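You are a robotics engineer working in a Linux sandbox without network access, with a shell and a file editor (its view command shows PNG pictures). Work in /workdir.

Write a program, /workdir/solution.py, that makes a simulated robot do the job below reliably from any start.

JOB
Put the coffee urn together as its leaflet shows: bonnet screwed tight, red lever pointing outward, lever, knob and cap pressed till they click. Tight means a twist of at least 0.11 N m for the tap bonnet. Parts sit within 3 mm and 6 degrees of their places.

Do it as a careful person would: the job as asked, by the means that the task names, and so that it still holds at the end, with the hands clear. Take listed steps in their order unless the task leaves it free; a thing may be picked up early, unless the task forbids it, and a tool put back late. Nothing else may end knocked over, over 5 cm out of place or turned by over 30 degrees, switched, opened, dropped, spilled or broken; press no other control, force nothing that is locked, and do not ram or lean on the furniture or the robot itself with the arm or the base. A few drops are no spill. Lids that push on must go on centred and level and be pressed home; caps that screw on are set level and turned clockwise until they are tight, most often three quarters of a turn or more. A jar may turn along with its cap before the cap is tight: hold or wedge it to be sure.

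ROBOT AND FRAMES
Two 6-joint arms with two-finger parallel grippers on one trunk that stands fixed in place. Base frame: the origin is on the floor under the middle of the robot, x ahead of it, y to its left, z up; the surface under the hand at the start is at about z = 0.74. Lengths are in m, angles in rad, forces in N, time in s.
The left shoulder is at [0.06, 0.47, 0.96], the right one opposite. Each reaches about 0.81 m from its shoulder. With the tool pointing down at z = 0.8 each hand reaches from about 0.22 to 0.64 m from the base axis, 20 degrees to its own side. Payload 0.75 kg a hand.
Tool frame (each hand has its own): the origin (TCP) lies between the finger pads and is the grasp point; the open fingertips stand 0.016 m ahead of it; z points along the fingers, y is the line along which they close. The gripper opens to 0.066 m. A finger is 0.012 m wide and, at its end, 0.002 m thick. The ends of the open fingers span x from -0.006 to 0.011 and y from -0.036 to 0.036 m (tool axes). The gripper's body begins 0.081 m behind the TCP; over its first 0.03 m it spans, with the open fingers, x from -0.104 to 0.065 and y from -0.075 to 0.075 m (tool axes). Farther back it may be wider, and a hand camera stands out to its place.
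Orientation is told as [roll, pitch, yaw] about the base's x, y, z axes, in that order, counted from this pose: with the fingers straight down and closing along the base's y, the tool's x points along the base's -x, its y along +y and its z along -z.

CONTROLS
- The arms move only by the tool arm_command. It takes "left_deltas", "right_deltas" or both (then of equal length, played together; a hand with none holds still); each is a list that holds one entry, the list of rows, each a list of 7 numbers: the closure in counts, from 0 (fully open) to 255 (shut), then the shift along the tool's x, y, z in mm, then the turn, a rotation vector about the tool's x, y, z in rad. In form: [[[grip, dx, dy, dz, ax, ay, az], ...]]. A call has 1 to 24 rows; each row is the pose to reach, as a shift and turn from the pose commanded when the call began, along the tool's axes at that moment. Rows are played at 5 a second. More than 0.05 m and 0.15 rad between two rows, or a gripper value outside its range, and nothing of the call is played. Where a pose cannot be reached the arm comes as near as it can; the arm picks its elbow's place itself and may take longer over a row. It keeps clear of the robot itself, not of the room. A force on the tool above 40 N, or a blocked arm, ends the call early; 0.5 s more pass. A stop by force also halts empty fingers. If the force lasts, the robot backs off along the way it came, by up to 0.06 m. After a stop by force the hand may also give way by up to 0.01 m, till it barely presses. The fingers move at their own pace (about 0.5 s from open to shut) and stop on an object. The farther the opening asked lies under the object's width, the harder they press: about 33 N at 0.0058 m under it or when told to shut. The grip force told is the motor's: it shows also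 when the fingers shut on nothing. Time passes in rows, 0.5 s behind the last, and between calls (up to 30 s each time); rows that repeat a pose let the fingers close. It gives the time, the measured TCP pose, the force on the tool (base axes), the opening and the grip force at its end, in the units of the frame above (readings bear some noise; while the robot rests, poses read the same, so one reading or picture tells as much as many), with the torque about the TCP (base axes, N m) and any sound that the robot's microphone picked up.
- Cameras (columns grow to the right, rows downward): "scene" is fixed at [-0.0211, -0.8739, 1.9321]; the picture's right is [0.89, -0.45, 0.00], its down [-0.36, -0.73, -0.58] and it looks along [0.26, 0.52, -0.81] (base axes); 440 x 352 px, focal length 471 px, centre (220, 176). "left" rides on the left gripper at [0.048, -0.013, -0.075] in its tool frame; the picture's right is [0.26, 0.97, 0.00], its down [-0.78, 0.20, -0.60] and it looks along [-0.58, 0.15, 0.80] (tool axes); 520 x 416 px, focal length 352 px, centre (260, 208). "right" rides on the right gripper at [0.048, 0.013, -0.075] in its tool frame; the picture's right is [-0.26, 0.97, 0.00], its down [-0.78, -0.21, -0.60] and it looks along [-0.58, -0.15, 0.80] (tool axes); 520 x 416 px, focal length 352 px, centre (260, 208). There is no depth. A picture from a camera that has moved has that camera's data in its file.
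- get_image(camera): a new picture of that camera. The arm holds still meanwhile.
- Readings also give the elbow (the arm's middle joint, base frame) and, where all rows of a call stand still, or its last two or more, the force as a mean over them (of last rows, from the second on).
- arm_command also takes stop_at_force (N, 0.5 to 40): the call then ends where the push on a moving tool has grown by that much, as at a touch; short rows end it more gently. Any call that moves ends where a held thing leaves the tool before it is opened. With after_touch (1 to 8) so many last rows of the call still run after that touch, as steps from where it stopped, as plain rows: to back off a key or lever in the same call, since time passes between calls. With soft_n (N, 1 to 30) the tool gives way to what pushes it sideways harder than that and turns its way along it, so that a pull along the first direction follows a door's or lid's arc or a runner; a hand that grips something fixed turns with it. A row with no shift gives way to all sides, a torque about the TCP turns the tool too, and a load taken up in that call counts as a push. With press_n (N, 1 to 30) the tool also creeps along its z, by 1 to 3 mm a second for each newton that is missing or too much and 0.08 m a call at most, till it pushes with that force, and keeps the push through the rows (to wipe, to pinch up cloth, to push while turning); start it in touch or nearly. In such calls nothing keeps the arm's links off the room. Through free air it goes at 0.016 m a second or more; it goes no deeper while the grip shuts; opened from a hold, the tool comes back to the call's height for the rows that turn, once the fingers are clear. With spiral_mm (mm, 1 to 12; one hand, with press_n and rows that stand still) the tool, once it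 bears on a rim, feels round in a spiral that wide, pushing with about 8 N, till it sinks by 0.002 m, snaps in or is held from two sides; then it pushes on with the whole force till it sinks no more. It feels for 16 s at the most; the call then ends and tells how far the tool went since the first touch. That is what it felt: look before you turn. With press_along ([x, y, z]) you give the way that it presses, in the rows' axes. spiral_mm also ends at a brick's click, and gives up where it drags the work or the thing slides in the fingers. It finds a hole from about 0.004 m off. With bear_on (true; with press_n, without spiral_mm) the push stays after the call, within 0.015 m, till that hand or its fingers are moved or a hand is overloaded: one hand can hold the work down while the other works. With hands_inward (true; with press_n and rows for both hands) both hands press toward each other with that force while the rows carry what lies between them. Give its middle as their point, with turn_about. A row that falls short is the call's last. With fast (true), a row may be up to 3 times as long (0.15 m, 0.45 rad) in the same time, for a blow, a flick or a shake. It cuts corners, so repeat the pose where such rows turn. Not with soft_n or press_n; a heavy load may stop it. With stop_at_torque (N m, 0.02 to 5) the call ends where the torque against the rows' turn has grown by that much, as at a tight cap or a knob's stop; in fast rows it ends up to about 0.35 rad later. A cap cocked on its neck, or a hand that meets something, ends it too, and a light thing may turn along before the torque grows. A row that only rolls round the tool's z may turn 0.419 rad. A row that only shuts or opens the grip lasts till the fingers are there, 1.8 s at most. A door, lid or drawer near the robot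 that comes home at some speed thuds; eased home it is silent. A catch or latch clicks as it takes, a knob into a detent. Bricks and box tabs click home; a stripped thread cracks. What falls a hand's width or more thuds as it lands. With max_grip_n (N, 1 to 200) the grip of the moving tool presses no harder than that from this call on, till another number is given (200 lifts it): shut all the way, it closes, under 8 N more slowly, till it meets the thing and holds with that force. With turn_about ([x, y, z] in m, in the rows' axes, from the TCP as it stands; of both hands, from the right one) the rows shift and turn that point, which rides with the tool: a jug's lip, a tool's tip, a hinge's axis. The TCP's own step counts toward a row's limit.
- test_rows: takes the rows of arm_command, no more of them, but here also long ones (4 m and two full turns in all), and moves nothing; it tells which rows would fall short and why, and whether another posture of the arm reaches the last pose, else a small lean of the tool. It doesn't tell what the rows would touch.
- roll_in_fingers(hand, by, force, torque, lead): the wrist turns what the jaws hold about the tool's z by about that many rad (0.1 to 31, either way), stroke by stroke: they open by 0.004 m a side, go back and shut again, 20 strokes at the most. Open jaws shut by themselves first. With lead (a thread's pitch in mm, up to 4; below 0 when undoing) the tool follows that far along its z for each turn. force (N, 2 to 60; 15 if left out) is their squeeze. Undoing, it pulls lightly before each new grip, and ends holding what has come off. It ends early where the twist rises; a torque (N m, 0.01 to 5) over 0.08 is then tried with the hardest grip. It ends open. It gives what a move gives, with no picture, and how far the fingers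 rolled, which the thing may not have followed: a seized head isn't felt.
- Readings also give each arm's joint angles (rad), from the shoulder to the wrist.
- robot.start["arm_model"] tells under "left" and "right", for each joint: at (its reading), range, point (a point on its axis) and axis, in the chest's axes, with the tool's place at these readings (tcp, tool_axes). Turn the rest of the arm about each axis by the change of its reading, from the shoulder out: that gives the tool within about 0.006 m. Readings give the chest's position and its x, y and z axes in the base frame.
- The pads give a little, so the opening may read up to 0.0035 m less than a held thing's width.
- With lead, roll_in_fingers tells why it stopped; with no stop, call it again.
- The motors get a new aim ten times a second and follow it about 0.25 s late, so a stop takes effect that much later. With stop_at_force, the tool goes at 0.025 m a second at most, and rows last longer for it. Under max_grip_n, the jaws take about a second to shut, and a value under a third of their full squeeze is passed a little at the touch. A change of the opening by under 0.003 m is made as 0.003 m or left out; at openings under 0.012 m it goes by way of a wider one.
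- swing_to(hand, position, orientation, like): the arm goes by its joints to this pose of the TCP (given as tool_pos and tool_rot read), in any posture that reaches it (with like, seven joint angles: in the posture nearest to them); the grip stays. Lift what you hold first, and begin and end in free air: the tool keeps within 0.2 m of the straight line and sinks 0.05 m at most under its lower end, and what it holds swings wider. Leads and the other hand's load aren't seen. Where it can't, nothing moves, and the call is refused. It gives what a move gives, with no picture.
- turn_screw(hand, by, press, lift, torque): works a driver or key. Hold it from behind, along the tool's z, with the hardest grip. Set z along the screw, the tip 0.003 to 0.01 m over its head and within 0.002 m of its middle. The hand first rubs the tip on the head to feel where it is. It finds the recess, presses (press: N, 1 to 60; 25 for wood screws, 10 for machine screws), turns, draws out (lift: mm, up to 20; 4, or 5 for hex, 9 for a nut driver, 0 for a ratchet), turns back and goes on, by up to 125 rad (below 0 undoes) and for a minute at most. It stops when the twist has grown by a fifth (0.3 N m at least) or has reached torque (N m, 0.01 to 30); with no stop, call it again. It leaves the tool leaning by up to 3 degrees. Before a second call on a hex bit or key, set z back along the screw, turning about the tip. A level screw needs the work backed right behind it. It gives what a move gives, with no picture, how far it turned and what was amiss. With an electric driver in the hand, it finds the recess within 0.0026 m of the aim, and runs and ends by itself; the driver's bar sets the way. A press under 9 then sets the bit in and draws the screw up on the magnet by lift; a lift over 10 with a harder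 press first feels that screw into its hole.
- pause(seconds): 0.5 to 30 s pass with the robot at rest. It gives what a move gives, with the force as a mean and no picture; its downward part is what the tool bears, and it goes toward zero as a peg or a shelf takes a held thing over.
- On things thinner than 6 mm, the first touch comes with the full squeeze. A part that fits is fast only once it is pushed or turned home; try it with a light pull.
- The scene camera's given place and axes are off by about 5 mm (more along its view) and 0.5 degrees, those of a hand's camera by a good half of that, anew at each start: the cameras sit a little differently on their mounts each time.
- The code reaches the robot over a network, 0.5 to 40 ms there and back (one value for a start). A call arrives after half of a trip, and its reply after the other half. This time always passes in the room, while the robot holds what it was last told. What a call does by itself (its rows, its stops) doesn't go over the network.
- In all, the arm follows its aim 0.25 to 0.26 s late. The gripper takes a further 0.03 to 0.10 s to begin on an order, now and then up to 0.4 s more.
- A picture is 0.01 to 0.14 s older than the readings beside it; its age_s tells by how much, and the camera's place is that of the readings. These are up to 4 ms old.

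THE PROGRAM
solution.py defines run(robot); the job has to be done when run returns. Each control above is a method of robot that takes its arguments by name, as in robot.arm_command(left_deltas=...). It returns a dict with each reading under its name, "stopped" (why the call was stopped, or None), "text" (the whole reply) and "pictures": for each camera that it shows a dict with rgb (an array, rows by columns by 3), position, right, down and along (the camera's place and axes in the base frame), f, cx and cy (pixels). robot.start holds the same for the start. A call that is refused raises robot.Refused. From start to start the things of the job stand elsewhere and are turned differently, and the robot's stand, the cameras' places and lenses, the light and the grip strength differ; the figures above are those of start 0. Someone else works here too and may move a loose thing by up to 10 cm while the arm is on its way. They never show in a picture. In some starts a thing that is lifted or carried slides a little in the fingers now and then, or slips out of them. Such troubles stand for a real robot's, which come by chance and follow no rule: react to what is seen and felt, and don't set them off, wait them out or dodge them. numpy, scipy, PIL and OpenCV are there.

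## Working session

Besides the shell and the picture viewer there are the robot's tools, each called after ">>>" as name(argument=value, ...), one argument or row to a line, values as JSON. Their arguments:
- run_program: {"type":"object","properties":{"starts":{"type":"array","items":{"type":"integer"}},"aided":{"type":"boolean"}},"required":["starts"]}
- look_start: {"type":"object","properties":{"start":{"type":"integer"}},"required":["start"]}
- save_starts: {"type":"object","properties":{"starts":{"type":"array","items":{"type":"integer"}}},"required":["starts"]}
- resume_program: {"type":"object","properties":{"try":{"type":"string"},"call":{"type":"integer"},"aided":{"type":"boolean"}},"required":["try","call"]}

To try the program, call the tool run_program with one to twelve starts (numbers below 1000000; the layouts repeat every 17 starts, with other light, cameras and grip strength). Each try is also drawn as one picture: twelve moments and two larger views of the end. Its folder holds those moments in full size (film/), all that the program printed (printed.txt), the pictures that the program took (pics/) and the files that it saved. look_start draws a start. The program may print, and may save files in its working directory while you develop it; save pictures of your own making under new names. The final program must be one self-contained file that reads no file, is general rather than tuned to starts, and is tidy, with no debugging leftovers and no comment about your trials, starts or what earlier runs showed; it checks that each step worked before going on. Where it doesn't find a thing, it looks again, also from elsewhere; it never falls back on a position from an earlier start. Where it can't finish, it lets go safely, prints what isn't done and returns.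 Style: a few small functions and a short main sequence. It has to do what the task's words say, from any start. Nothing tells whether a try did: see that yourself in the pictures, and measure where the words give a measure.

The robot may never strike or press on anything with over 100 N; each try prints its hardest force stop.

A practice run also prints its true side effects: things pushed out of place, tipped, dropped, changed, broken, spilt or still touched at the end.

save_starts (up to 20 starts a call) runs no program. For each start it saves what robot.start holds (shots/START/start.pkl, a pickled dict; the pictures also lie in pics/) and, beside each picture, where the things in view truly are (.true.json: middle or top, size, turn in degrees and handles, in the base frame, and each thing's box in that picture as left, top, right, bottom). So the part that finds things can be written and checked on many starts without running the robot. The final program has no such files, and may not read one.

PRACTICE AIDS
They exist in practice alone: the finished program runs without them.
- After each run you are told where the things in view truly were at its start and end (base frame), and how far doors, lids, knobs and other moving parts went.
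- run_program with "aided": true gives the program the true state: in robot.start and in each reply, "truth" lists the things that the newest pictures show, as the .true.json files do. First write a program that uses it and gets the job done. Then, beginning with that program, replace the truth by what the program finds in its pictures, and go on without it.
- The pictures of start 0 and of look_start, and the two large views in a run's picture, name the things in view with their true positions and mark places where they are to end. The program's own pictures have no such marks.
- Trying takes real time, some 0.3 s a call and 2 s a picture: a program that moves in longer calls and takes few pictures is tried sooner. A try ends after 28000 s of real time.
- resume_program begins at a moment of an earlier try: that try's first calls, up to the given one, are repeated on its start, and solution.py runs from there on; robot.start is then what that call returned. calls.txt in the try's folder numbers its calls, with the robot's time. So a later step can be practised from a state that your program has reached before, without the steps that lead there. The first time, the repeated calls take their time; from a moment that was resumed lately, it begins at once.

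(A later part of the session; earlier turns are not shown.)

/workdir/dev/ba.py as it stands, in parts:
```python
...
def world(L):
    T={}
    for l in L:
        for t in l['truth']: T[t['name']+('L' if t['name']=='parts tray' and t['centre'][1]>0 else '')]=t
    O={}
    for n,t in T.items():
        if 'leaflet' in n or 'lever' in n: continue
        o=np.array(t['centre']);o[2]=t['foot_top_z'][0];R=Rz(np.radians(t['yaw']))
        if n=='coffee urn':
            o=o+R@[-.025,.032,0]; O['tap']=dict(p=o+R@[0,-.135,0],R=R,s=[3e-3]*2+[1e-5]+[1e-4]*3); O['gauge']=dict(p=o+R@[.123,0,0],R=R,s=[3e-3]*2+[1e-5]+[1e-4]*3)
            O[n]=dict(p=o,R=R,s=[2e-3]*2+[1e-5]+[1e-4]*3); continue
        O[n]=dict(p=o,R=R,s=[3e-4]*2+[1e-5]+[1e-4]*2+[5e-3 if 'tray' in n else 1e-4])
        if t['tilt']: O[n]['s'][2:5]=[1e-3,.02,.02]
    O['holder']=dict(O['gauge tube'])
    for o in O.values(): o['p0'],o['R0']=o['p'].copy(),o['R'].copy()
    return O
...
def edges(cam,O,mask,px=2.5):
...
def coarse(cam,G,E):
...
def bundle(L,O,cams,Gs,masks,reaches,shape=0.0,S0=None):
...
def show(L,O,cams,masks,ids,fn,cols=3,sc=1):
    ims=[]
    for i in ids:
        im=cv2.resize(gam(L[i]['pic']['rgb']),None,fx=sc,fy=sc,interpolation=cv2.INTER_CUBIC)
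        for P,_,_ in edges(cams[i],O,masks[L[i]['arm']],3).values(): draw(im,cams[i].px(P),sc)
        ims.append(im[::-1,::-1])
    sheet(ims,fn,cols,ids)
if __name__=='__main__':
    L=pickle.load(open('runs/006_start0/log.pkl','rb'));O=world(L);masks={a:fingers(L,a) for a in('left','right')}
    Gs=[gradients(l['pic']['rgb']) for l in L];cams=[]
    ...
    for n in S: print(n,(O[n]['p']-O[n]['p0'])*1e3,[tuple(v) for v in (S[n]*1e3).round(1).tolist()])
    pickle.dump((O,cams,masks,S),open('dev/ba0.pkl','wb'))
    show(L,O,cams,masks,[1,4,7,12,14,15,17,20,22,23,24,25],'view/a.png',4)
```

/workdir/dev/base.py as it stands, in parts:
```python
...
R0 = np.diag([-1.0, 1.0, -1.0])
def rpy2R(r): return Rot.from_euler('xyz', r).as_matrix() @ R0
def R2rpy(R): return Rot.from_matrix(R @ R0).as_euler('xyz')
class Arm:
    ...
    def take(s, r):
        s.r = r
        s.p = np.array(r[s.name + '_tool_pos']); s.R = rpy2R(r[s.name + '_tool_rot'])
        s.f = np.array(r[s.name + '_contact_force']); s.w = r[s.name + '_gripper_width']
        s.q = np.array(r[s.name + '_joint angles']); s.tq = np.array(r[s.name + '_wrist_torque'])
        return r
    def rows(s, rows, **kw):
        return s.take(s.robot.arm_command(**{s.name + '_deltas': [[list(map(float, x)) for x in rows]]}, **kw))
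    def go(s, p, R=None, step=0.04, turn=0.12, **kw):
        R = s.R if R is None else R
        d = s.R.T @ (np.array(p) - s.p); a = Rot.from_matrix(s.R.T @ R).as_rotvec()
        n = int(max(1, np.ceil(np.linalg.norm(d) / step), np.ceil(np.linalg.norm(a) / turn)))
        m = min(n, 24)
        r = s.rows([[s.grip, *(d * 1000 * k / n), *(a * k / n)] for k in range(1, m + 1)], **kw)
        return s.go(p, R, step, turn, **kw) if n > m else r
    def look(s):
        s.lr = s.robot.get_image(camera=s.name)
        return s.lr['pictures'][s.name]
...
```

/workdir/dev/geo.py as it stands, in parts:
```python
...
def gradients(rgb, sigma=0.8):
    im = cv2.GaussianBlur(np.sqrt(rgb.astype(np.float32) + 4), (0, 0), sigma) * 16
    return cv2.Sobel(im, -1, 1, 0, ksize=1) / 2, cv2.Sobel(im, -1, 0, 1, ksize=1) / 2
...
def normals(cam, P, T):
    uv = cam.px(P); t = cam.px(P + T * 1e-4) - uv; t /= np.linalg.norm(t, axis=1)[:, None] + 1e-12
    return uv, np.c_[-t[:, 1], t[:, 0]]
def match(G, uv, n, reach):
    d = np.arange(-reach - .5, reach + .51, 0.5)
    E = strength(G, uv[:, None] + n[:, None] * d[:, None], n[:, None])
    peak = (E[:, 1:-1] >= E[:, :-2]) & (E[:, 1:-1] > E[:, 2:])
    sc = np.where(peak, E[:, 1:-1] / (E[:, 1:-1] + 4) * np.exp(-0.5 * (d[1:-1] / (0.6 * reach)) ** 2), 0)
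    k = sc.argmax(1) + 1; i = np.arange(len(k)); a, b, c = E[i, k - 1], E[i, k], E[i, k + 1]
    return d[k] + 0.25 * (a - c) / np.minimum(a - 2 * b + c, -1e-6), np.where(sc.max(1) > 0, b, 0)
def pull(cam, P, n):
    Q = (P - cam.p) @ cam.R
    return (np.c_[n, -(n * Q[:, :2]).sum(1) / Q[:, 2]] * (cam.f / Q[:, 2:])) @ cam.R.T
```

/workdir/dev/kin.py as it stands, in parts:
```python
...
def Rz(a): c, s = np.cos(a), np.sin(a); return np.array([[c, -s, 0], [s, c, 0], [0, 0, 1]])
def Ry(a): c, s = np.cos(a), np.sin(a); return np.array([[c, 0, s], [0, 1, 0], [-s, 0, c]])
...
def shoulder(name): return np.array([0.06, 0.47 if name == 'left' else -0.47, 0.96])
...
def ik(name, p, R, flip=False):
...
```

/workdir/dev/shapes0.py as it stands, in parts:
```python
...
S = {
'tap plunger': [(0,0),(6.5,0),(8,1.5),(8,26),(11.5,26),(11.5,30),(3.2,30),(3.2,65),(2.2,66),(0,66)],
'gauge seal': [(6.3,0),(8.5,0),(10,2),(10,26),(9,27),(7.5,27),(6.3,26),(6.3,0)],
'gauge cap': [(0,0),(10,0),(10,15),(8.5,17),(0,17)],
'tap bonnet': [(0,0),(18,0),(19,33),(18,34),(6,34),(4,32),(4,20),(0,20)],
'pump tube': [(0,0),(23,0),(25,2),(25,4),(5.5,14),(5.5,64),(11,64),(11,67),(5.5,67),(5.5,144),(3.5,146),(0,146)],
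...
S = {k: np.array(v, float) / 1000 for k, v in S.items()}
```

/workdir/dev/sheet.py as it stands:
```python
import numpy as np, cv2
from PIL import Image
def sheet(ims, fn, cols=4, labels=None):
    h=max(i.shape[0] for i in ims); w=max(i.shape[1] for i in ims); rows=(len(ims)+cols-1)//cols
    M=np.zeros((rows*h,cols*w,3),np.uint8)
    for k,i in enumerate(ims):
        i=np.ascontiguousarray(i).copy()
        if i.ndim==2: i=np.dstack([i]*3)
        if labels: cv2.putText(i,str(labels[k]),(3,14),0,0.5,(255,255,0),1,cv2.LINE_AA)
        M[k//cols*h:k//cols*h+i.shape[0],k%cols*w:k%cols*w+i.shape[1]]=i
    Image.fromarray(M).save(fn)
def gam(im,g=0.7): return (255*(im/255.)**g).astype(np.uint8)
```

View /workdir/view/a.png

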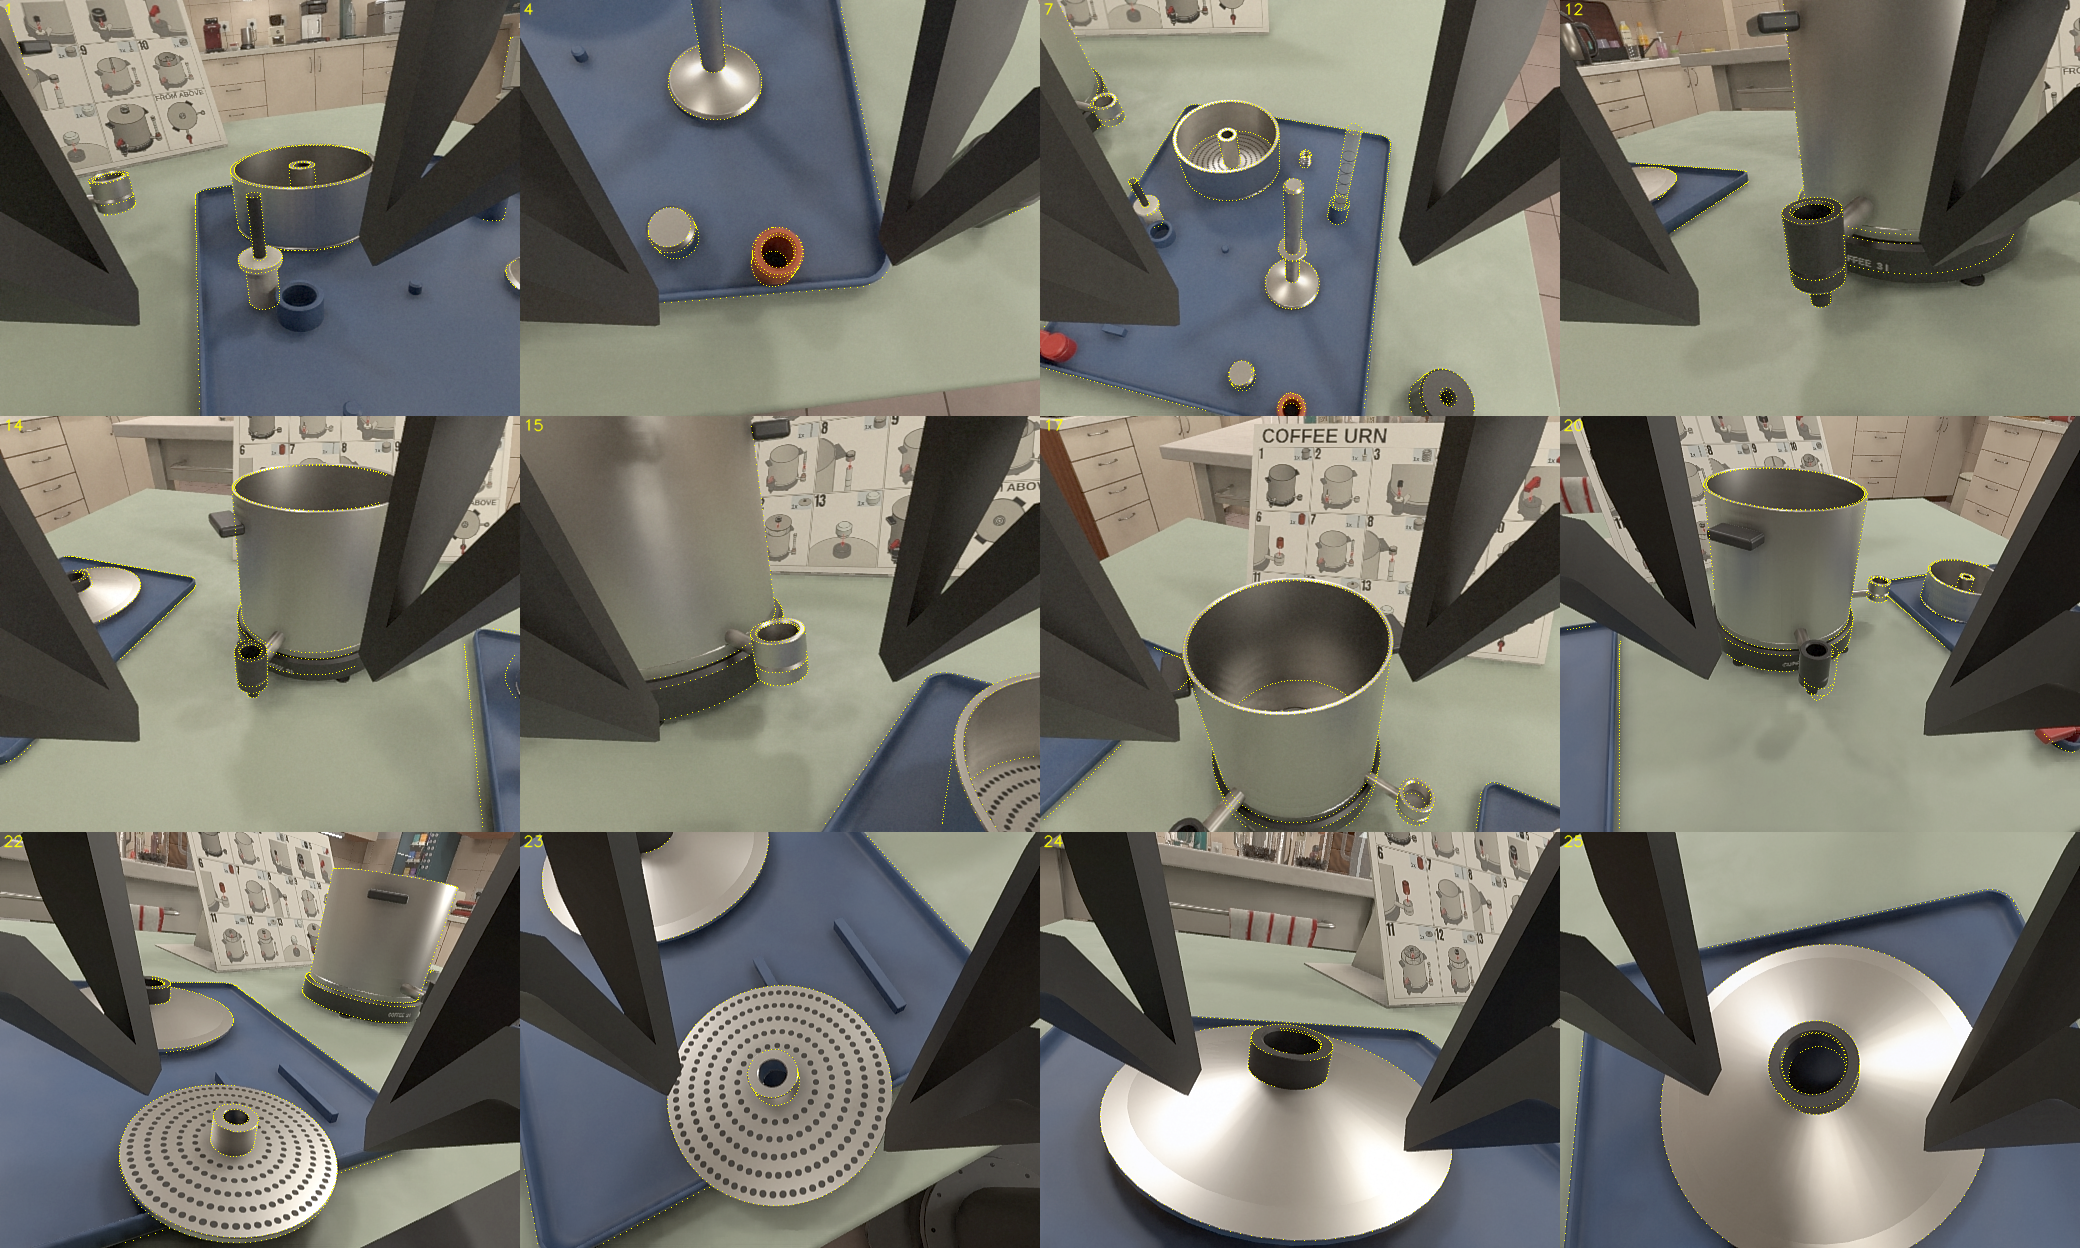

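```bash
cd /workdir; cat > dev/ba2.py <<'E'
import sys; sys.path.insert(0,'dev')
from ba import *
L=pickle.load(open('runs/006_start0/log.pkl','rb'));O,cams,masks,S1=pickle.load(open('dev/ba0.pkl','rb'))
S0={k:v.copy() for k,v in S.items()}
S.update(S1)
Gs=[gradients(l['pic']['rgb']) for l in L]
u=O['coffee urn']
for n in('tap','gauge'): print(n,(O[n]['p']-u['p'])@u['R']*1e3)
for i in (12,13,14,19,20):
    c=Cam(L[i]['pic']);cams[i]=coarse(c,gradients(L[i]['pic']['rgb'],1.5),edges(c,O,masks[L[i]['arm']]))[1]
rms,C=bundle(L,O,cams,Gs,masks,[10,10,8,8,6,6,5,5,4,4,3,3,2,2],0.002,S0);print(rms)
for n in('tap','gauge'): print(n,(O[n]['p']-u['p'])@u['R']*1e3,[tuple(v) for v in (S[n]*1e3).round(1).tolist()])
print(u['p']*1e3)
pickle.dump((O,cams,masks,S,C),open('dev/ba1.pkl','wb'))
from base import rpy2R
for i,l in enumerate(L):
    c0=Cam(l['pic']);c=cams[i];a=l['arm'];p=np.array(l['r'][a+'_tool_pos']);R=rpy2R(l['r'][a+'_tool_rot']);D=c.R@c0.R.T
    print(i,a[0],'tcp',(c.p+D@(p-c0.p)-p)*1e3,'rot',Rot.from_matrix(D).as_rotvec()*57.3,'tool',R.T@Rot.from_matrix(D).as_rotvec()*57.3,'sd',np.sqrt(np.diag(C)[6*i:6*i+3]).max().round(4),np.array(l['r'][a+'_joint angles'])[[0,1,3,4,5,6]])
show(L,O,cams,masks,[13,14,20],'view/a.png',3)
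E
time python3 dev/ba2.py
```

```text
tap [   1.6 -138.2   -0.0]
gauge [123.7  -1.3   0.0]
[0.3 0.4 0.3 0.3 0.4 0.5 0.4 0.4 0.4 0.4 0.3 0.4 0.3 0.3 0.4 0.4 0.4 0.4 0.4 0.4 0.4 0.3 0.4 0.3 0.2 0.2]
tap [  -0.8 -132.6    0.0] [(0.0, 19.3), (5.0, 19.3), (5.0, 32.8), (12.0, 32.8), (12.0, 40.0), (13.8, 35.7), (13.8, 70.6), (8.7, 70.6), (8.8, 69.9), (8.8, 45.0), (0.0, 45.0)]
gauge [124.2  -0.8  -0.0] [(0.0, 34.4), (13.5, 34.4), (13.5, 34.6), (13.8, 42.6), (13.8, 58.2), (10.4, 58.2), (10.9, 57.3), (10.9, 38.2), (0.0, 38.2)]
[525.0 -53.7 740.0]
0 r tcp [ 1.2 -1.2  3.4] rot [-1.8 -0.4  1.9] tool [ 2.0  1.1 -1.4] sd 0.0066 [0.8 0.3 2.0 0.0 1.0 0.0]
1 r tcp [ 5.2 -1.2  1.8] rot [-2.2 -1.6  1.3] tool [ 1.3 -1.5 -2.2] sd 0.0005 [ 0.9  0.1  2.4 -1.0  0.5  1.7]
2 r tcp [ 4.4 -2.4  0.8] rot [-1.8 -0.3  1.6] tool [ 2.2  0.6 -1.0] sd 0.0004 [0.6 0.4 1.7 0.0 1.3 0.0]
3 r tcp [ 3.0 -3.3  2.2] rot [-0.9  0.8  2.1] tool [ 1.2  1.0 -1.8] sd 0.0007 [0.3 0.2 2.4 0.0 0.9 0.0]
4 r tcp [ 2.0 -3.2  2.1] rot [-1.0  0.9  2.0] tool [ 1.4  1.0 -1.7] sd 0.0007 [0.2 0.1 2.4 0.0 0.9 0.0]
5 r tcp [ 7.5 -5.5 -0.4] rot [1.4 8.8 3.4] tool [ 2.3  8.9 -2.8] sd 0.0016 [-0.3  0.2  2.3  0.0  1.0  0.0]
6 r tcp [ 1.5 -3.2  1.6] rot [-2.1  0.0  1.2] tool [ 1.7  0.4 -1.8] sd 0.0006 [ 0.3 -0.6  2.6 -0.1  0.9  0.2]
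7 r tcp [ 1.7 -2.8  1.2] rot [-1.8  0.3  1.2] tool [ 1.5  1.1 -1.2] sd 0.0005 [ 0.1 -0.4  2.2  0.0  1.3 -0.3]
8 r tcp [ 2.1 -3.2  1.5] rot [-1.9  0.5  1.5] tool [ 1.8  0.6 -1.5] sd 0.0005 [ 0.1 -0.0  2.0  0.0  1.1  0.1]
9 r tcp [ 3.1 -1.6  0.9] rot [-1.8  0.2  1.4] tool [ 1.4  1.2 -1.4] sd 0.0005 [ 0.3  0.2  1.9  0.0  1.1 -0.3]
10 r tcp [ 3.9 -1.2  2.1] rot [-1.9  0.1  1.0] tool [ 1.8  1.2 -0.3] sd 0.0006 [ 0.4  0.6  1.1 -0.1  1.8 -0.2]
11 r tcp [ 3.3 -2.5  1.9] rot [-2.0  0.5  1.2] tool [ 2.2  0.8 -0.6] sd 0.0006 [0.2 0.6 1.3 0.0 1.6 0.0]
12 r tcp [ 4.6 -0.6  0.5] rot [-1.9 -1.5  1.2] tool [ 1.6 -0.1 -2.2] sd 0.0007 [ 1.1  0.4  1.9 -0.5  0.4  0.9]
13 r tcp [ 5.3 -1.9 -0.9] rot [-1.9 -1.3  1.3] tool [ 2.2  0.1 -1.6] sd 0.0008 [ 1.0  0.4  1.5 -0.0  1.1  0.4]
14 r tcp [ 5.6 -1.8 -0.9] rot [-1.9 -1.8  1.1] tool [ 2.1 -0.4 -1.8] sd 0.0007 [ 1.2  0.1  1.9 -0.2  0.9  0.7]
15 r tcp [ 0.9  2.5 -1.0] rot [-1.2 -0.2  2.3] tool [-0.3  0.8 -2.4] sd 0.0007 [ 0.5  0.3  2.0  0.5  0.4 -0.9]
16 r tcp [ 4.2 -0.6  0.2] rot [-2.0 -0.2  1.3] tool [ 1.3  1.4 -1.4] sd 0.0007 [ 0.5  0.3  1.7  0.0  1.1 -0.4]
17 r tcp [ 3.8 -1.6 -1.4] rot [-2.1 -0.9  0.9] tool [ 1.8  0.8 -1.5] sd 0.0006 [ 0.8  0.2  1.4 -0.0  1.2  0.1]
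18 l tcp [-5.8 -2.8  4.9] rot [-1.2 -1.8  2.0] tool [-1.1 -2.0 -1.7] sd 0.0007 [ 0.9  0.4  1.0 -0.0  1.4  0.1]
19 l tcp [-8.5 -3.4  3.5] rot [-1.8 -0.8  0.9] tool [ 0.4 -1.8 -1.2] sd 0.001 [ 1.1  0.6  1.6 -0.4  0.5  0.7]
20 l tcp [-9.8 -5.1  1.4] rot [-1.7 -2.0  1.5] tool [-0.4 -2.6 -1.5] sd 0.0007 [ 1.2  0.3  1.7 -0.2  1.0  0.6]
21 l tcp [ 2.1 -2.5  5.6] rot [ 1.7 -2.1  1.7] tool [-1.4 -1.8 -2.3] sd 0.0024 [0.2 0.2 2.2 0.0 1.1 0.0]
22 l tcp [-9.6 -3.6  9.1] rot [-1.9 -0.3  1.0] tool [ 0.5 -1.5 -1.5] sd 0.0005 [ 0.8 -0.2  2.8 -0.7  0.0  0.7]
23 l tcp [-1.3 -5.8  3.7] rot [ 0.1 -2.7  1.7] tool [-1.3 -1.9 -2.2] sd 0.0007 [0.8 0.2 2.1 0.0 1.1 0.0]
24 l tcp [-7.3 -4.1  8.7] rot [-1.7 -1.2  1.4] tool [ 0.2 -1.8 -1.7] sd 0.0011 [ 0.5  0.3  2.3 -0.2  0.1  0.2]
25 l tcp [ 0.4 -3.8  5.2] rot [ 0.6 -2.4  1.8] tool [-1.0 -1.9 -2.2] sd 0.0005 [0.5 0.7 1.3 0.0 1.5 0.0]
real	0m16.231s
user	0m15.369s
sys	0m1.204s
```

View /workdir/view/a.png

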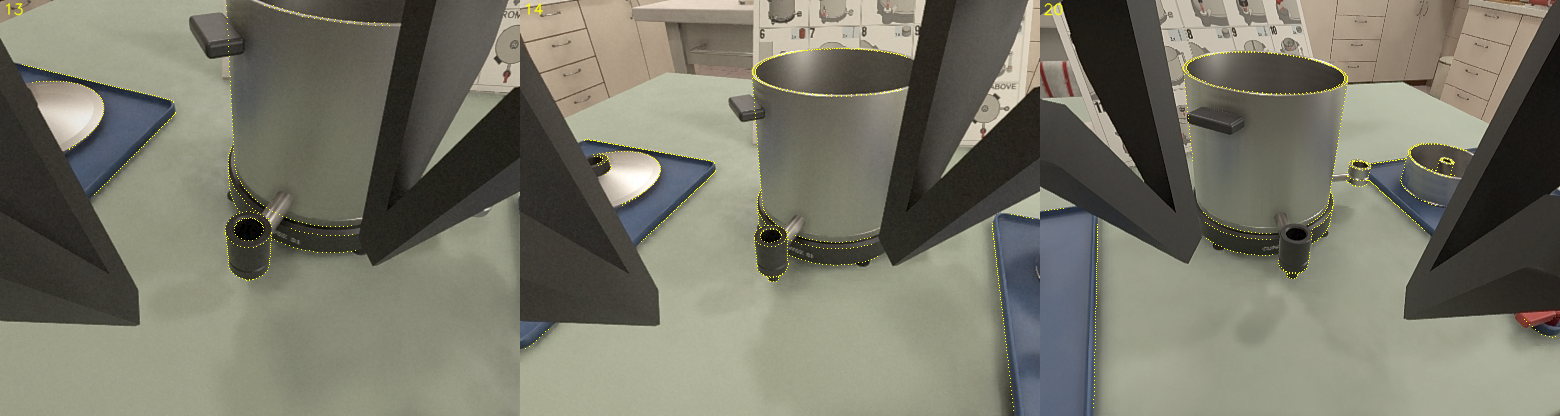

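```bash
cd /workdir; cat > dev/em.py <<'E'
import sys; sys.path.insert(0,'dev')
from ba import *
from base import rpy2R
def chain(name,q):
    sg=-1 if name=='left' else 1; s=shoulder(name)
    R1=Rz(sg*q[0]);R2=R1@Ry(q[1]);e=s+R2@[.05955,0,.3];R3=R2@Ry(q[2]);w=e+R3@[0,0,.3];R4=R3@Rz(sg*q[3]);R5=R4@Ry(q[4]);R=R5@Rz(sg*q[5])
    A=np.array([[0,0,1],R1[:,1],R1[:,1],R3[:,2],R4[:,1],R5[:,2]]);P=np.array([s,s,e,w,w,w])
    coms=[(s+e)/2,(e+w)/2,w+R@[-.012,0,.085]];ms=[.8,.9,.9];first=[0,0,1,2,2,2]
    tau=np.array([sum(m*np.cross(c-P[j],[0,0,-9.81])@A[j] for c,m in list(zip(coms,ms))[first[j]:]) for j in range(6)])
    return A,P,tau,R
def design(l):
    a=l['arm'];q=np.delete(l['r'][a+'_joint angles'],2);A,P,tau,R=chain(a,q);c=np.array(l['pic']['position'])
    J=np.r_[np.cross(A,c-P).T,A.T]; M=np.zeros((6,6));M[:3,:3]=R;M[3:,3:]=R
    return J,M,tau
if __name__=='__main__':
    L=pickle.load(open('runs/006_start0/log.pkl','rb'));O,cams,masks,S,C=pickle.load(open('dev/ba1.pkl','rb'))
    np.set_printoptions(precision=2)
    for arm in('right','left'):
      ids=[i for i,l in enumerate(L) if l['arm']==arm and i not in(0,5,21)]
      for mode in range(3):
        X=[];Y=[];W=[]
        for i in ids:
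            l=L[i];c0=Cam(l['pic']);c=cams[i];J,M,tau=design(l)
            X.append(np.c_[J,M,J*tau*(mode>0),J*np.tanh(tau/.03)*(mode>1)]);Y.append(np.r_[c.p-c0.p,Rot.from_matrix(c.R@c0.R.T).as_rotvec()])
            W.append(np.linalg.inv(C[6*i:6*i+6,6*i:6*i+6]+np.diag(np.array([5e-4]*3+[2e-3]*3)**2)))
        pr=np.r_[[.03]*6,[.003]*3,[.006]*3,[.003,.003,.005,.03,.03,.1],[.01]*6]
        x=np.linalg.solve(sum(a.T@w@a for a,w in zip(X,W))+np.diag(1/pr**2),sum(a.T@w@y for a,w,y in zip(X,W,Y)))
        r=np.array([y-a@x for a,y in zip(X,Y)])*([1e3]*3+[57.3]*3)
        print(arm,mode,r.std(0),'\n off',x[:6]*57.3,'cam',x[6:9]*1e3,x[9:12]*57.3,'\n flex',x[12:18]*57.3,'play',x[18:]*57.3)
      for i,a in zip(ids,r): print(i,a,design(L[i])[2])
E
python3 dev/em.py
```

```text
right 0 [0.87 0.75 1.34 0.15 0.18 0.12] 
 off [ 0.25  0.53 -0.60 -1.51  1.23 -0.55] cam [-2.38 -0.09 -0.81] [ 0.44 -0.41 -0.01] 
 flex [0.00 0.00 0.00 0.00 0.00 0.00] play [0.00 0.00 0.00 0.00 0.00 0.00]
right 1 [0.91 0.80 1.20 0.17 0.18 0.12] 
 off [ 0.25  0.89 -0.68 -1.52  1.26 -0.55] cam [-2.06 -0.07 -1.21] [ 0.43 -0.47 -0.01] 
 flex [ 0.00 -0.04 -0.00 -0.20 -0.14  0.11] play [0.00 0.00 0.00 0.00 0.00 0.00]
right 2 [0.92 0.80 1.18 0.17 0.18 0.11] 
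 off [ 0.24  0.80 -0.64 -1.53  1.24 -0.55] cam [-2.05 -0.01 -1.22] [ 0.42 -0.46 -0.01] 
 flex [ 0.00 -0.04  0.01 -0.00  0.18  0.09] play [ 0.00  0.09 -0.07 -0.03 -0.07  0.03]
1 [-0.54 -0.75 -1.46  0.15 -0.21  0.06] [ 0.00  4.61  2.56  0.20 -0.07  0.00]
2 [ 0.37  0.36  0.33 -0.11 -0.18 -0.05] [ 0.00  7.23  3.30 -0.01 -0.12  0.00]
3 [ 0.29 -0.81  1.62  0.42  0.34 -0.09] [ 0.00  4.55  2.18 -0.00 -0.12 -0.00]
4 [-0.28  0.01  1.31  0.30  0.23 -0.15] [ 0.00  4.06  2.19 -0.00 -0.11 -0.00]
6 [-1.23  0.32 -1.10  0.13 -0.35  0.01] [ 0.00  1.23  3.98  0.04  0.32 -0.00]
7 [-1.24  0.70 -0.97  0.00 -0.18 -0.08] [ 0.00  2.69  3.90 -0.03  0.10  0.00]
8 [-0.57  0.61  0.48  0.04 -0.08  0.09] [ 0.00  4.82  3.71  0.01  0.10 -0.00]
9 [ 0.41  0.64  0.43 -0.10  0.09 -0.02] [ 0.00  6.06  3.67 -0.03  0.10  0.00]
10 [ 1.15  1.38  1.18 -0.17  0.07 -0.11] [ 0.00  8.55  3.70  0.04 -0.19  0.00]
11 [ 1.28  1.61  1.57 -0.18  0.11 -0.18] [ 0.00  8.19  3.64 -0.01 -0.13  0.00]
12 [ 1.33 -0.65 -0.12 -0.04  0.09  0.09] [ 0.00  7.14  3.38  0.14  0.29 -0.00]
13 [ 1.05 -0.40 -1.20 -0.10  0.02  0.09] [ 0.00  7.75  3.90  0.07  0.16 -0.00]
14 [ 0.80 -1.37 -2.37  0.00 -0.14  0.09] [0.00 5.73 3.93 0.16 0.26 0.00]
15 [ 1.65  0.04 -0.17 -0.09 -0.05  0.22] [ 0.00  6.56  3.23 -0.13  0.29  0.00]
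16 [ 1.68  1.03  0.24 -0.24  0.15 -0.00] [ 0.00  6.85  3.90 -0.06  0.17  0.00]
17 [ 0.48  0.01 -1.49 -0.11  0.07  0.20] [0.00 6.91 4.28 0.02 0.31 0.00]
left 0 [1.62 1.07 2.62 0.16 0.28 0.20] 
 off [-0.35  0.19  0.35  0.60 -1.65 -2.32] cam [ 3.65 -4.79 -7.79] [-0.49 -0.82 -0.06] 
 flex [0.00 0.00 0.00 0.00 0.00 0.00] play [0.00 0.00 0.00 0.00 0.00 0.00]
left 1 [1.62 1.08 2.34 0.21 0.31 0.18] 
 off [-0.33 -0.13  0.09  0.56 -1.82 -2.32] cam [ 3.50 -4.88 -7.52] [-0.52 -0.68 -0.06] 
 flex [ 0.00  0.02  0.14 -0.93 -0.02  0.29] play [0.00 0.00 0.00 0.00 0.00 0.00]
left 2 [1.68 1.12 2.18 0.21 0.25 0.17] 
 off [-0.40  0.01 -0.24  0.44 -2.16 -2.36] cam [ 3.10 -4.38 -7.64] [-0.60 -0.68 -0.06] 
 flex [ 0.00 -0.01  0.28 -0.05  2.52  0.26] play [ 0.00  0.00 -0.03 -0.24 -0.66  0.09]
18 [-1.60  0.60  0.61 -0.03 -0.26 -0.18] [ 0.00  7.87  4.25 -0.02  0.32  0.00]
19 [ 1.84 -0.35 -1.69  0.01 -0.05 -0.16] [ 0.00  8.20  3.67 -0.15  0.34  0.00]
20 [-3.89 -1.45 -4.10 -0.14 -0.61  0.03] [ 0.00  6.91  4.02 -0.15  0.26  0.00]
22 [ 0.16 -0.32  2.53  0.37  0.02  0.11] [ 0.00  2.28  2.50 -0.01  0.35 -0.00]
23 [-0.72 -1.23 -1.86  0.24 -0.12  0.23] [ 0.00  5.57  2.76  0.00 -0.12  0.00]
24 [-0.10  0.70  1.82 -0.27  0.26 -0.07] [ 0.00  5.68  2.61 -0.01  0.44 -0.00]
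25 [ 0.46  2.01  0.72 -0.11  0.02  0.27] [ 0.00  8.64  3.49  0.00 -0.13 -0.00]
```

```bash
cd /workdir; cat > dev/lens.py <<'E'
import sys; sys.path.insert(0,'dev')
from ba import *
from em import design
np.set_printoptions(precision=3)
L=pickle.load(open('runs/006_start0/log.pkl','rb'));O,cams,masks,S1,C=pickle.load(open('dev/ba1.pkl','rb'));S.update(S1)
for arm in('right','left'):
    H=np.zeros((4,4));b=np.zeros(4)
    for i,l in enumerate(L):
        if l['arm']!=arm: continue
        cam=cams[i];G=gradients(l['pic']['rgb']);E=edges(cam,O,masks[arm]);P=np.vstack([e[0] for e in E.values()]);T=np.vstack([e[1] for e in E.values()])
        uv,n=normals(cam,P,T);d,s=match(G,uv,n,2);g=pull(cam,P,n);w=(s/(s+4))**2/(1+(d/.6)**2);x=(uv-cam.c)
        J=np.c_[-g,-np.cross(P-cam.p,g),(x*n).sum(1),(x*n).sum(1)*(x*x).sum(1)/cam.f**2,n]
        h=J.T@(J*w[:,None]);v=J.T@(w*d);K=h[6:,:6]@np.linalg.inv(h[:6,:6]+np.eye(6)*100);H+=h[6:,6:]-K@h[:6,6:];b+=v[6:]-K@v[:6]
    print(arm,np.linalg.solve(H,b),np.sqrt(np.diag(np.linalg.inv(H))))
E
python3 dev/lens.py
```

```text
right [-0.003  0.001 -0.352 -0.239] [0.001 0.001 0.267 0.339]
left [ 0.002 -0.001  0.050  0.113] [0.002 0.002 0.457 0.564]
```

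```bash
cd /workdir
cat > dev/e4.py <<'E'
LOG = []
def swing(arm, p, R):
    q = ik(arm.name, np.array(p), R)
    if q is None: print('no ik', p); return False
    try: arm.take(arm.robot.swing_to(hand=arm.name, position=list(p), orientation=list(R2rpy(R)), like=list(np.insert(q, 2, 0))))
    except arm.robot.Refused as e: print(e, p); return False
    return True
def snap(arm, tag):
    pic = arm.look()
    LOG.append(dict(tag=tag, arm=arm.name, pic=pic, r={k: v for k, v in arm.r.items() if k not in ('pictures',)}, truth=arm.lr.get('truth')))
    pickle.dump(LOG, open('log.pkl', 'wb'))
def tool(az, tilt, roll=0): return Rz(az) @ Ry(-tilt) @ R0 @ Rz(roll)
def run(robot):
    A = Arm(robot, 'right'); L = Arm(robot, 'left')
    swing(L, [0.3, 0.4, 1.05], R0); swing(A, [0.3, -0.35, 1.05], R0)
    swing(A, [0.45, -0.62, 0.93], tool(0, -0.1)); swing(L, [0.45, 0.55, 0.9], tool(-0.3, -0.1))
    for arm in (A, L):
        for g in (0, 60, 120, 180, 220, 255):
            arm.rows([[g, 0, 0, 0, 0, 0, 0]] * 3); snap(arm, 'grip'); print(g, arm.w)
        arm.rows([[0, 0, 0, 0, 0, 0, 0]] * 3)
    swing(A, [0.4, -0.5, 1.05], R0); swing(L, [0.35, 0.4, 1.08], R0)
    swing(L, [0.27, 0.1, 1.03], tool(-1.57, 1.0))
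    for az in (0, 0.8, 1.57):
        swing(A, [0.27, -0.17, 1.0], tool(az, 0)); L.r = A.r; snap(L, 'other')
    swing(A, [0.27, -0.17, 1.0], tool(-1.57, 0)); L.r = A.r; snap(L, 'other')
    swing(A, [0.3, -0.4, 1.05], tool(0, 0))
    swing(L, [0.3, 0.15, 0.95], tool(-1.9, 0.3)); snap(L, 'platform')
    swing(L, [0.3, 0.3, 1.05], tool(0, 0))
    swing(A, [0.3, -0.4, 1.0], tool(-2.2, 0.0)); snap(A, 'platform')
    swing(A, [0.3, -0.35, 1.0], tool(2.6, 0.0)); snap(A, 'platform')
    swing(A, [0.3, -0.35, 1.05], tool(0.8, 0.0))
    swing(A, [0.425, -0.035, 0.97], tool(0.85, 0.0)); snap(A, 'inside')
    swing(A, [0.42, -0.06, 0.97], tool(0.85, -0.1)); snap(A, 'inside')
    swing(A, [0.3, -0.3, 1.05], tool(0.8, 0.0))
    swing(L, [0.42, 0.04, 0.96], tool(-0.9, -0.1)); snap(L, 'inside')
    swing(L, [0.25, 0.2, 1.0], tool(-0.9, 0.3))
    u = np.array([0.417, -0.031, 0]); Ru = Rz(np.radians(-98)); tap = u + Ru @ [-0.026, 0.0305 - 0.133, 0.811]
    swing(L, tap + [-0.02, 0.14, 0.04], tool(-1.2, 0.6)); snap(L, 'tap')
    R = tool(0.9, 0.5); p = tap - R[:, 2] * 0.016
    swing(A, p + [0, -0.05, 0.2], R); A.grip = 255
    A.go(p + [0, 0, 0.03], R); A.go(p + [0, 0, 0.015], R); snap(L, 'press')
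    for k in range(12):
        d = A.R.T @ [0, 0, -4]
        A.rows([[255, *d, 0, 0, 0]] * 3); t = None
        if k in (5, 7, 9, 11):
            snap(L, 'press'); t = [(x['centre'], x['tilt']) for x in L.lr['truth'] if x['name'] == 'coffee urn']
        print(k, A.p, A.f, A.r['stopped'], t)
        if t and t[0][1] > 3: break
    A.go(A.p + [0, 0, 0.08], A.R); snap(L, 'press')
E
cat dev/kin.py dev/base.py dev/e4.py > solution.py
```

```text
(no output)
```

>>> run_program(
  starts=[2],
  aided=true,
)

```text
start 2: the program ran to its end; ended at 80 s after 81 calls; force stops 0; side effects: none; picture: runs/009_start2/film.png
truly, at the start (base frame, m): coffee urn middle [0.417, -0.031, 0.827], turned -98.0 degrees; pump tube middle [0.266, -0.442, 0.817], turned 39.0 degrees; grounds basket middle [0.45, -0.32, 0.768], turned -90.0 degrees; water spreader middle [0.333, 0.241, 0.761], turned -85.0 degrees; urn lid middle [0.48, 0.323, 0.763], turned -85.0 degrees; tap plunger middle [0.196, -0.442, 0.773], turned 166.0 degrees; gauge seal middle [0.303, -0.324, 0.757], turned 87.0 degrees; gauge tube middle [0.405, -0.45, 0.805], turned -90.0 degrees; sight knob middle [0.343, 0.4, 0.758], turned -13.0 degrees; tap bonnet middle [0.452, -0.536, 0.757], turned -164.0 degrees; tap lever middle [0.261, -0.287, 0.754], turned -90.0 degrees; gauge cap middle [0.367, -0.306, 0.752], turned -51.0 degrees; parts tray middle [0.419, 0.302, 0.746], turned -85.0 degrees; parts tray middle [0.37, -0.365, 0.755], turned -90.0 degrees
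truly, at the end (base frame, m): coffee urn middle [0.414, -0.03, 0.827], turned -101.0 degrees; pump tube middle [0.266, -0.442, 0.817], turned 39.0 degrees; grounds basket middle [0.45, -0.32, 0.768], turned -90.0 degrees; water spreader middle [0.333, 0.241, 0.761], turned -85.0 degrees; urn lid middle [0.48, 0.323, 0.763], turned -85.0 degrees; tap plunger middle [0.196, -0.442, 0.773], turned 166.0 degrees; gauge seal middle [0.303, -0.324, 0.757], turned 87.0 degrees; gauge tube middle [0.405, -0.45, 0.805], turned -90.0 degrees; sight knob middle [0.343, 0.4, 0.758], turned -13.0 degrees; tap bonnet middle [0.452, -0.536, 0.757], turned -164.0 degrees; tap lever middle [0.261, -0.287, 0.754], turned -90.0 degrees; gauge cap middle [0.367, -0.306, 0.752], turned -51.0 degrees; parts tray middle [0.419, 0.302, 0.746], turned -85.0 degrees; parts tray middle [0.37, -0.365, 0.755], turned -90.0 degrees
0 0.0659
60 0.05
120 0.0352
180 0.0189
220 0.01
255 0.0
0 0.0659
60 0.05
120 0.0352
180 0.0189
220 0.01
255 0.0
no ik [0.42, 0.04, 0.96]
0 [0.3174 0.0078 0.8387] [0.7 0.6 2.4] None None
1 [0.3175 0.0078 0.8341] [0.9 1.4 1.8] None None
2 [0.3172 0.0074 0.8293] [0.5 1.  2.2] None None
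3 [0.3173 0.0082 0.8271] [ 0.3 -0.2  4.1] None None
4 [0.3174 0.0088 0.8264] [-1.8 -1.5  9.2] None None
5 [0.3159 0.0105 0.825 ] [-3.6 -5.  13.8] None [([0.417, -0.031, 0.827], 0)]
6 [0.316  0.0106 0.8249] [ -7.2 -12.8  20.5] None None
7 [0.3158 0.0117 0.8248] [ -9.8 -14.6  23.9] None [([0.416, -0.03, 0.828], 0)]
8 [0.3159 0.0133 0.8246] [-10.5 -15.5  27. ] None None
9 [0.3154 0.0153 0.8238] [-11.2 -16.9  28.2] None [([0.415, -0.03, 0.828], 1)]
10 [0.311  0.0175 0.8199] [-11.6 -15.7  27.1] None None
11 [0.3096 0.0193 0.8178] [-11.8 -15.1  29.2] None [([0.406, -0.028, 0.831], 6)]
```

```bash
cd /workdir; python3 -c "
import sys,pickle,glob; sys.path.insert(0,'dev')
from sheet import *
L=pickle.load(open(sorted(glob.glob('runs/*/log.pkl'))[-1],'rb'))
ids=[2,5]+list(range(12,len(L)))
ids=ids[:12]+[ids[12],ids[13],ids[-2],ids[-1]]
sheet([cv2.resize(gam(L[i]['pic']['rgb'][::-1,::-1],.55),None,fx=.8,fy=.8,interpolation=cv2.INTER_AREA) for i in ids],'view/a.png',4,[f'{i} '+L[i]['tag'] for i in ids])
"
```

```text
(no output)
```

View /workdir/view/a.png

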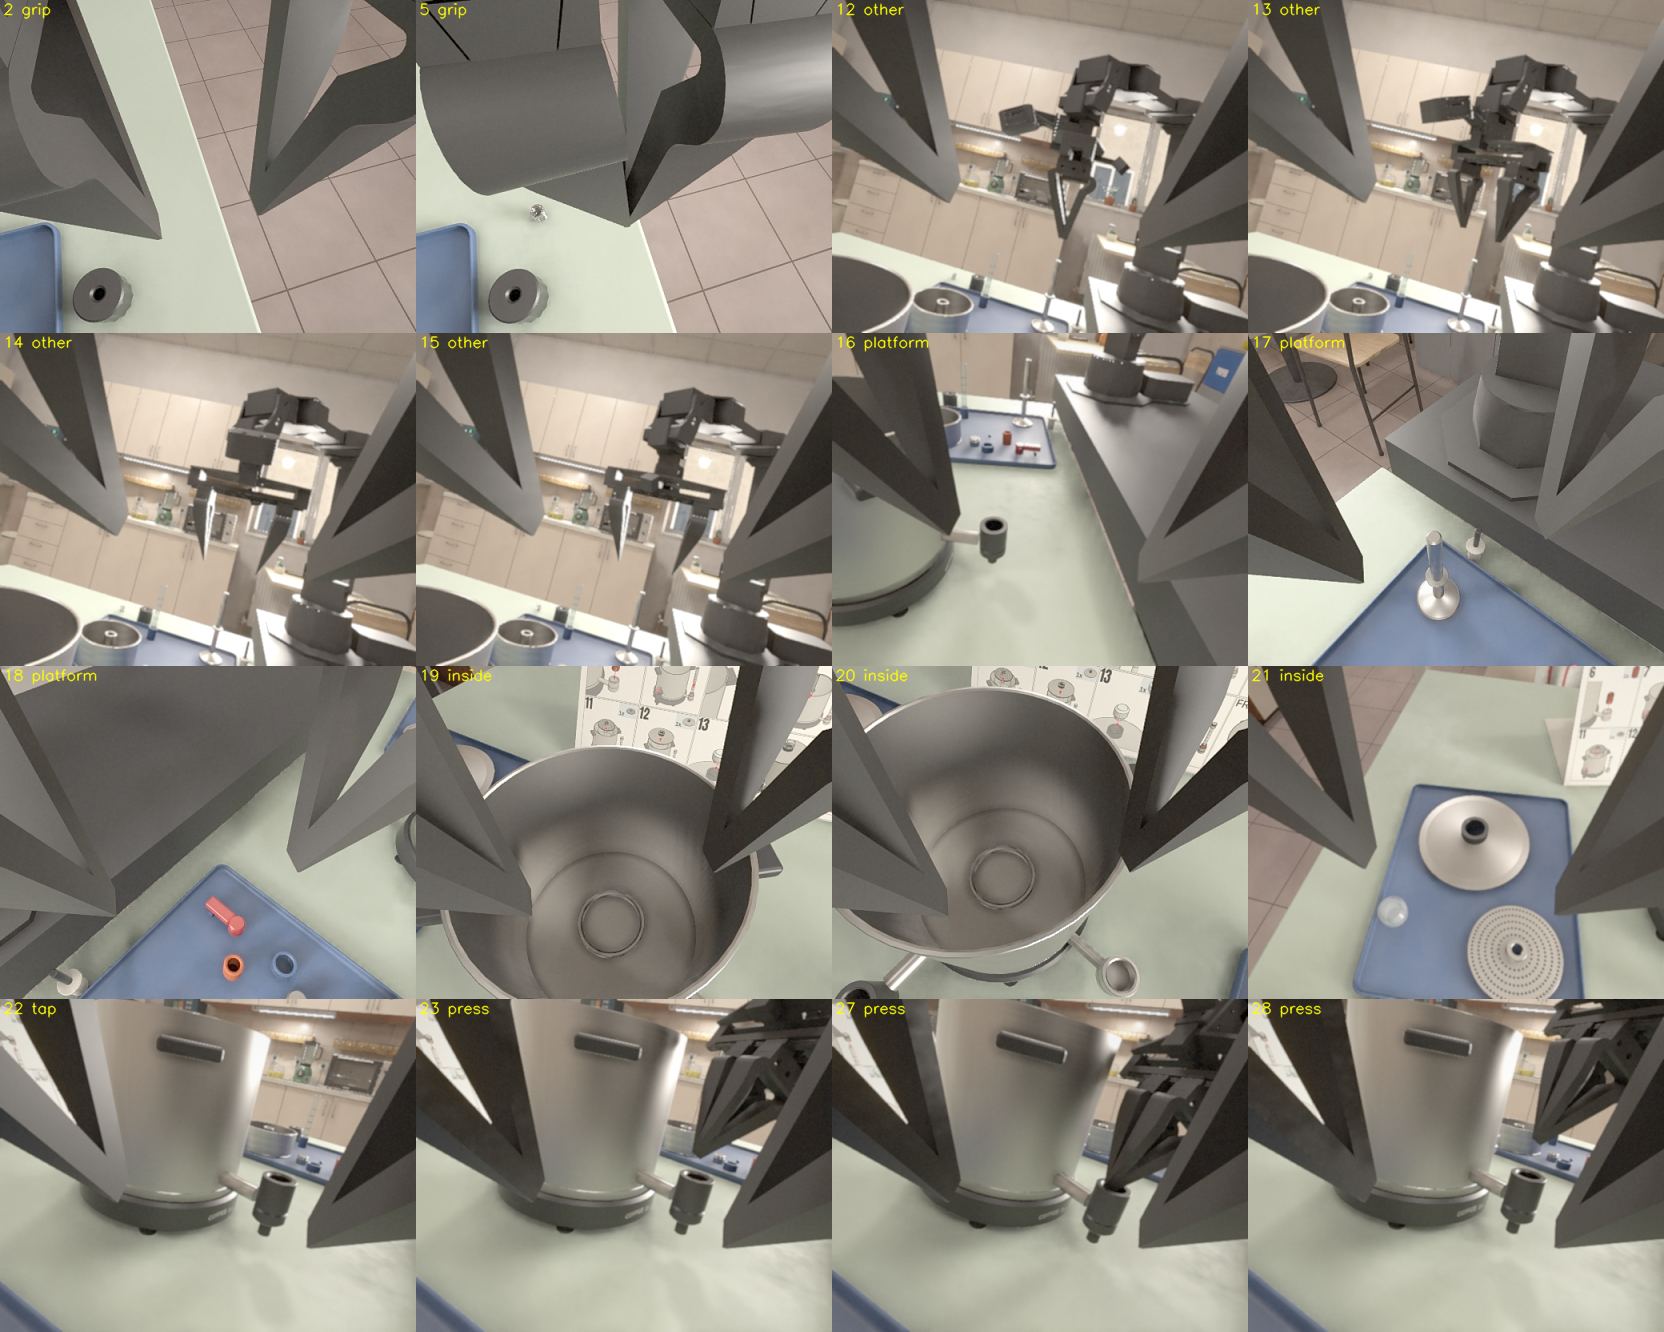

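```bash
cd /workdir
cat > dev/ortho.py <<'E'
import sys,pickle; sys.path.insert(0,'dev')
from sheet import *; from geo import *
from base import rpy2R
def ortho(cam,o,ex,ey,xr,yr,sc,grid=10,g=.55):
    X,Y=np.meshgrid(np.arange(xr[0],xr[1],1/sc),np.arange(yr[1],yr[0],-1/sc))
    uv=cam.px(o+(X[...,None]*ex+Y[...,None]*ey)/1000).astype(np.float32)
    im=cv2.remap(gam(cam.pic['rgb'],g),uv,None,cv2.INTER_CUBIC);ov=im.copy()
    for x in np.arange(np.ceil(xr[0]/grid)*grid,xr[1],grid):
        u=int((x-xr[0])*sc);cv2.line(ov,(u,0),(u,9999),(0,255,255),1)
    for y in np.arange(np.ceil(yr[0]/grid)*grid,yr[1],grid):
        v=int((yr[1]-y)*sc);cv2.line(ov,(0,v),(9999,v),(0,255,255),1)
    im=cv2.addWeighted(im,.8,ov,.2,0)
    for x in np.arange(np.ceil(xr[0]/grid)*grid,xr[1],grid): cv2.putText(im,'%g'%x,(int((x-xr[0])*sc)-8,12),0,.35,(255,255,0))
    for y in np.arange(np.ceil(yr[0]/grid)*grid,yr[1],grid): cv2.putText(im,'%g'%y,(0,int((yr[1]-y)*sc)+4),0,.35,(255,255,0))
    return im
if __name__=='__main__':
    L=pickle.load(open('runs/009_start2/log.pkl','rb'));ims=[]
    for i,ax in((12,0),(14,1)):
        l=L[i];p=np.array(l['r']['right_tool_pos']);R=rpy2R(l['r']['right_tool_rot'])
        ims.append(ortho(Cam(l['pic']),p,R[:,ax],-R[:,2],(-130,110),(-40,260),2.6,20))
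    l=L[16];ims.append(ortho(Cam(l['pic']),np.array([0,-.47,0]),np.array([1,0,0]),np.array([0,0,1]),(0,320),(680,1000),2,20))
    sheet(ims,'view/a.png',3)
    c=Cam(L[17]['pic']);print([c.hit([519-u/.8,415-v/.8],z).round(3) for z in(.78,.8,.82) for u,v in((137,107),(416,268))])
    c=Cam(L[18]['pic']);print([c.hit([519-u/.8,415-v/.8],z).round(3) for z in(.78,.8,.82) for u,v in((0,300),(310,80))])
E
python3 dev/ortho.py
```

```text
[array([ 0.147, -0.666,  0.78 ]), array([ 0.132, -0.261,  0.78 ]), array([ 0.16 , -0.646,  0.8  ]), array([ 0.146, -0.268,  0.8  ]), array([ 0.173, -0.625,  0.82 ]), array([ 0.16 , -0.275,  0.82 ])]
[array([ 0.143, -0.487,  0.78 ]), array([0.176, 0.009, 0.78 ]), array([ 0.156, -0.481,  0.8  ]), array([ 0.187, -0.018,  0.8  ]), array([ 0.169, -0.474,  0.82 ]), array([ 0.198, -0.046,  0.82 ])]
```

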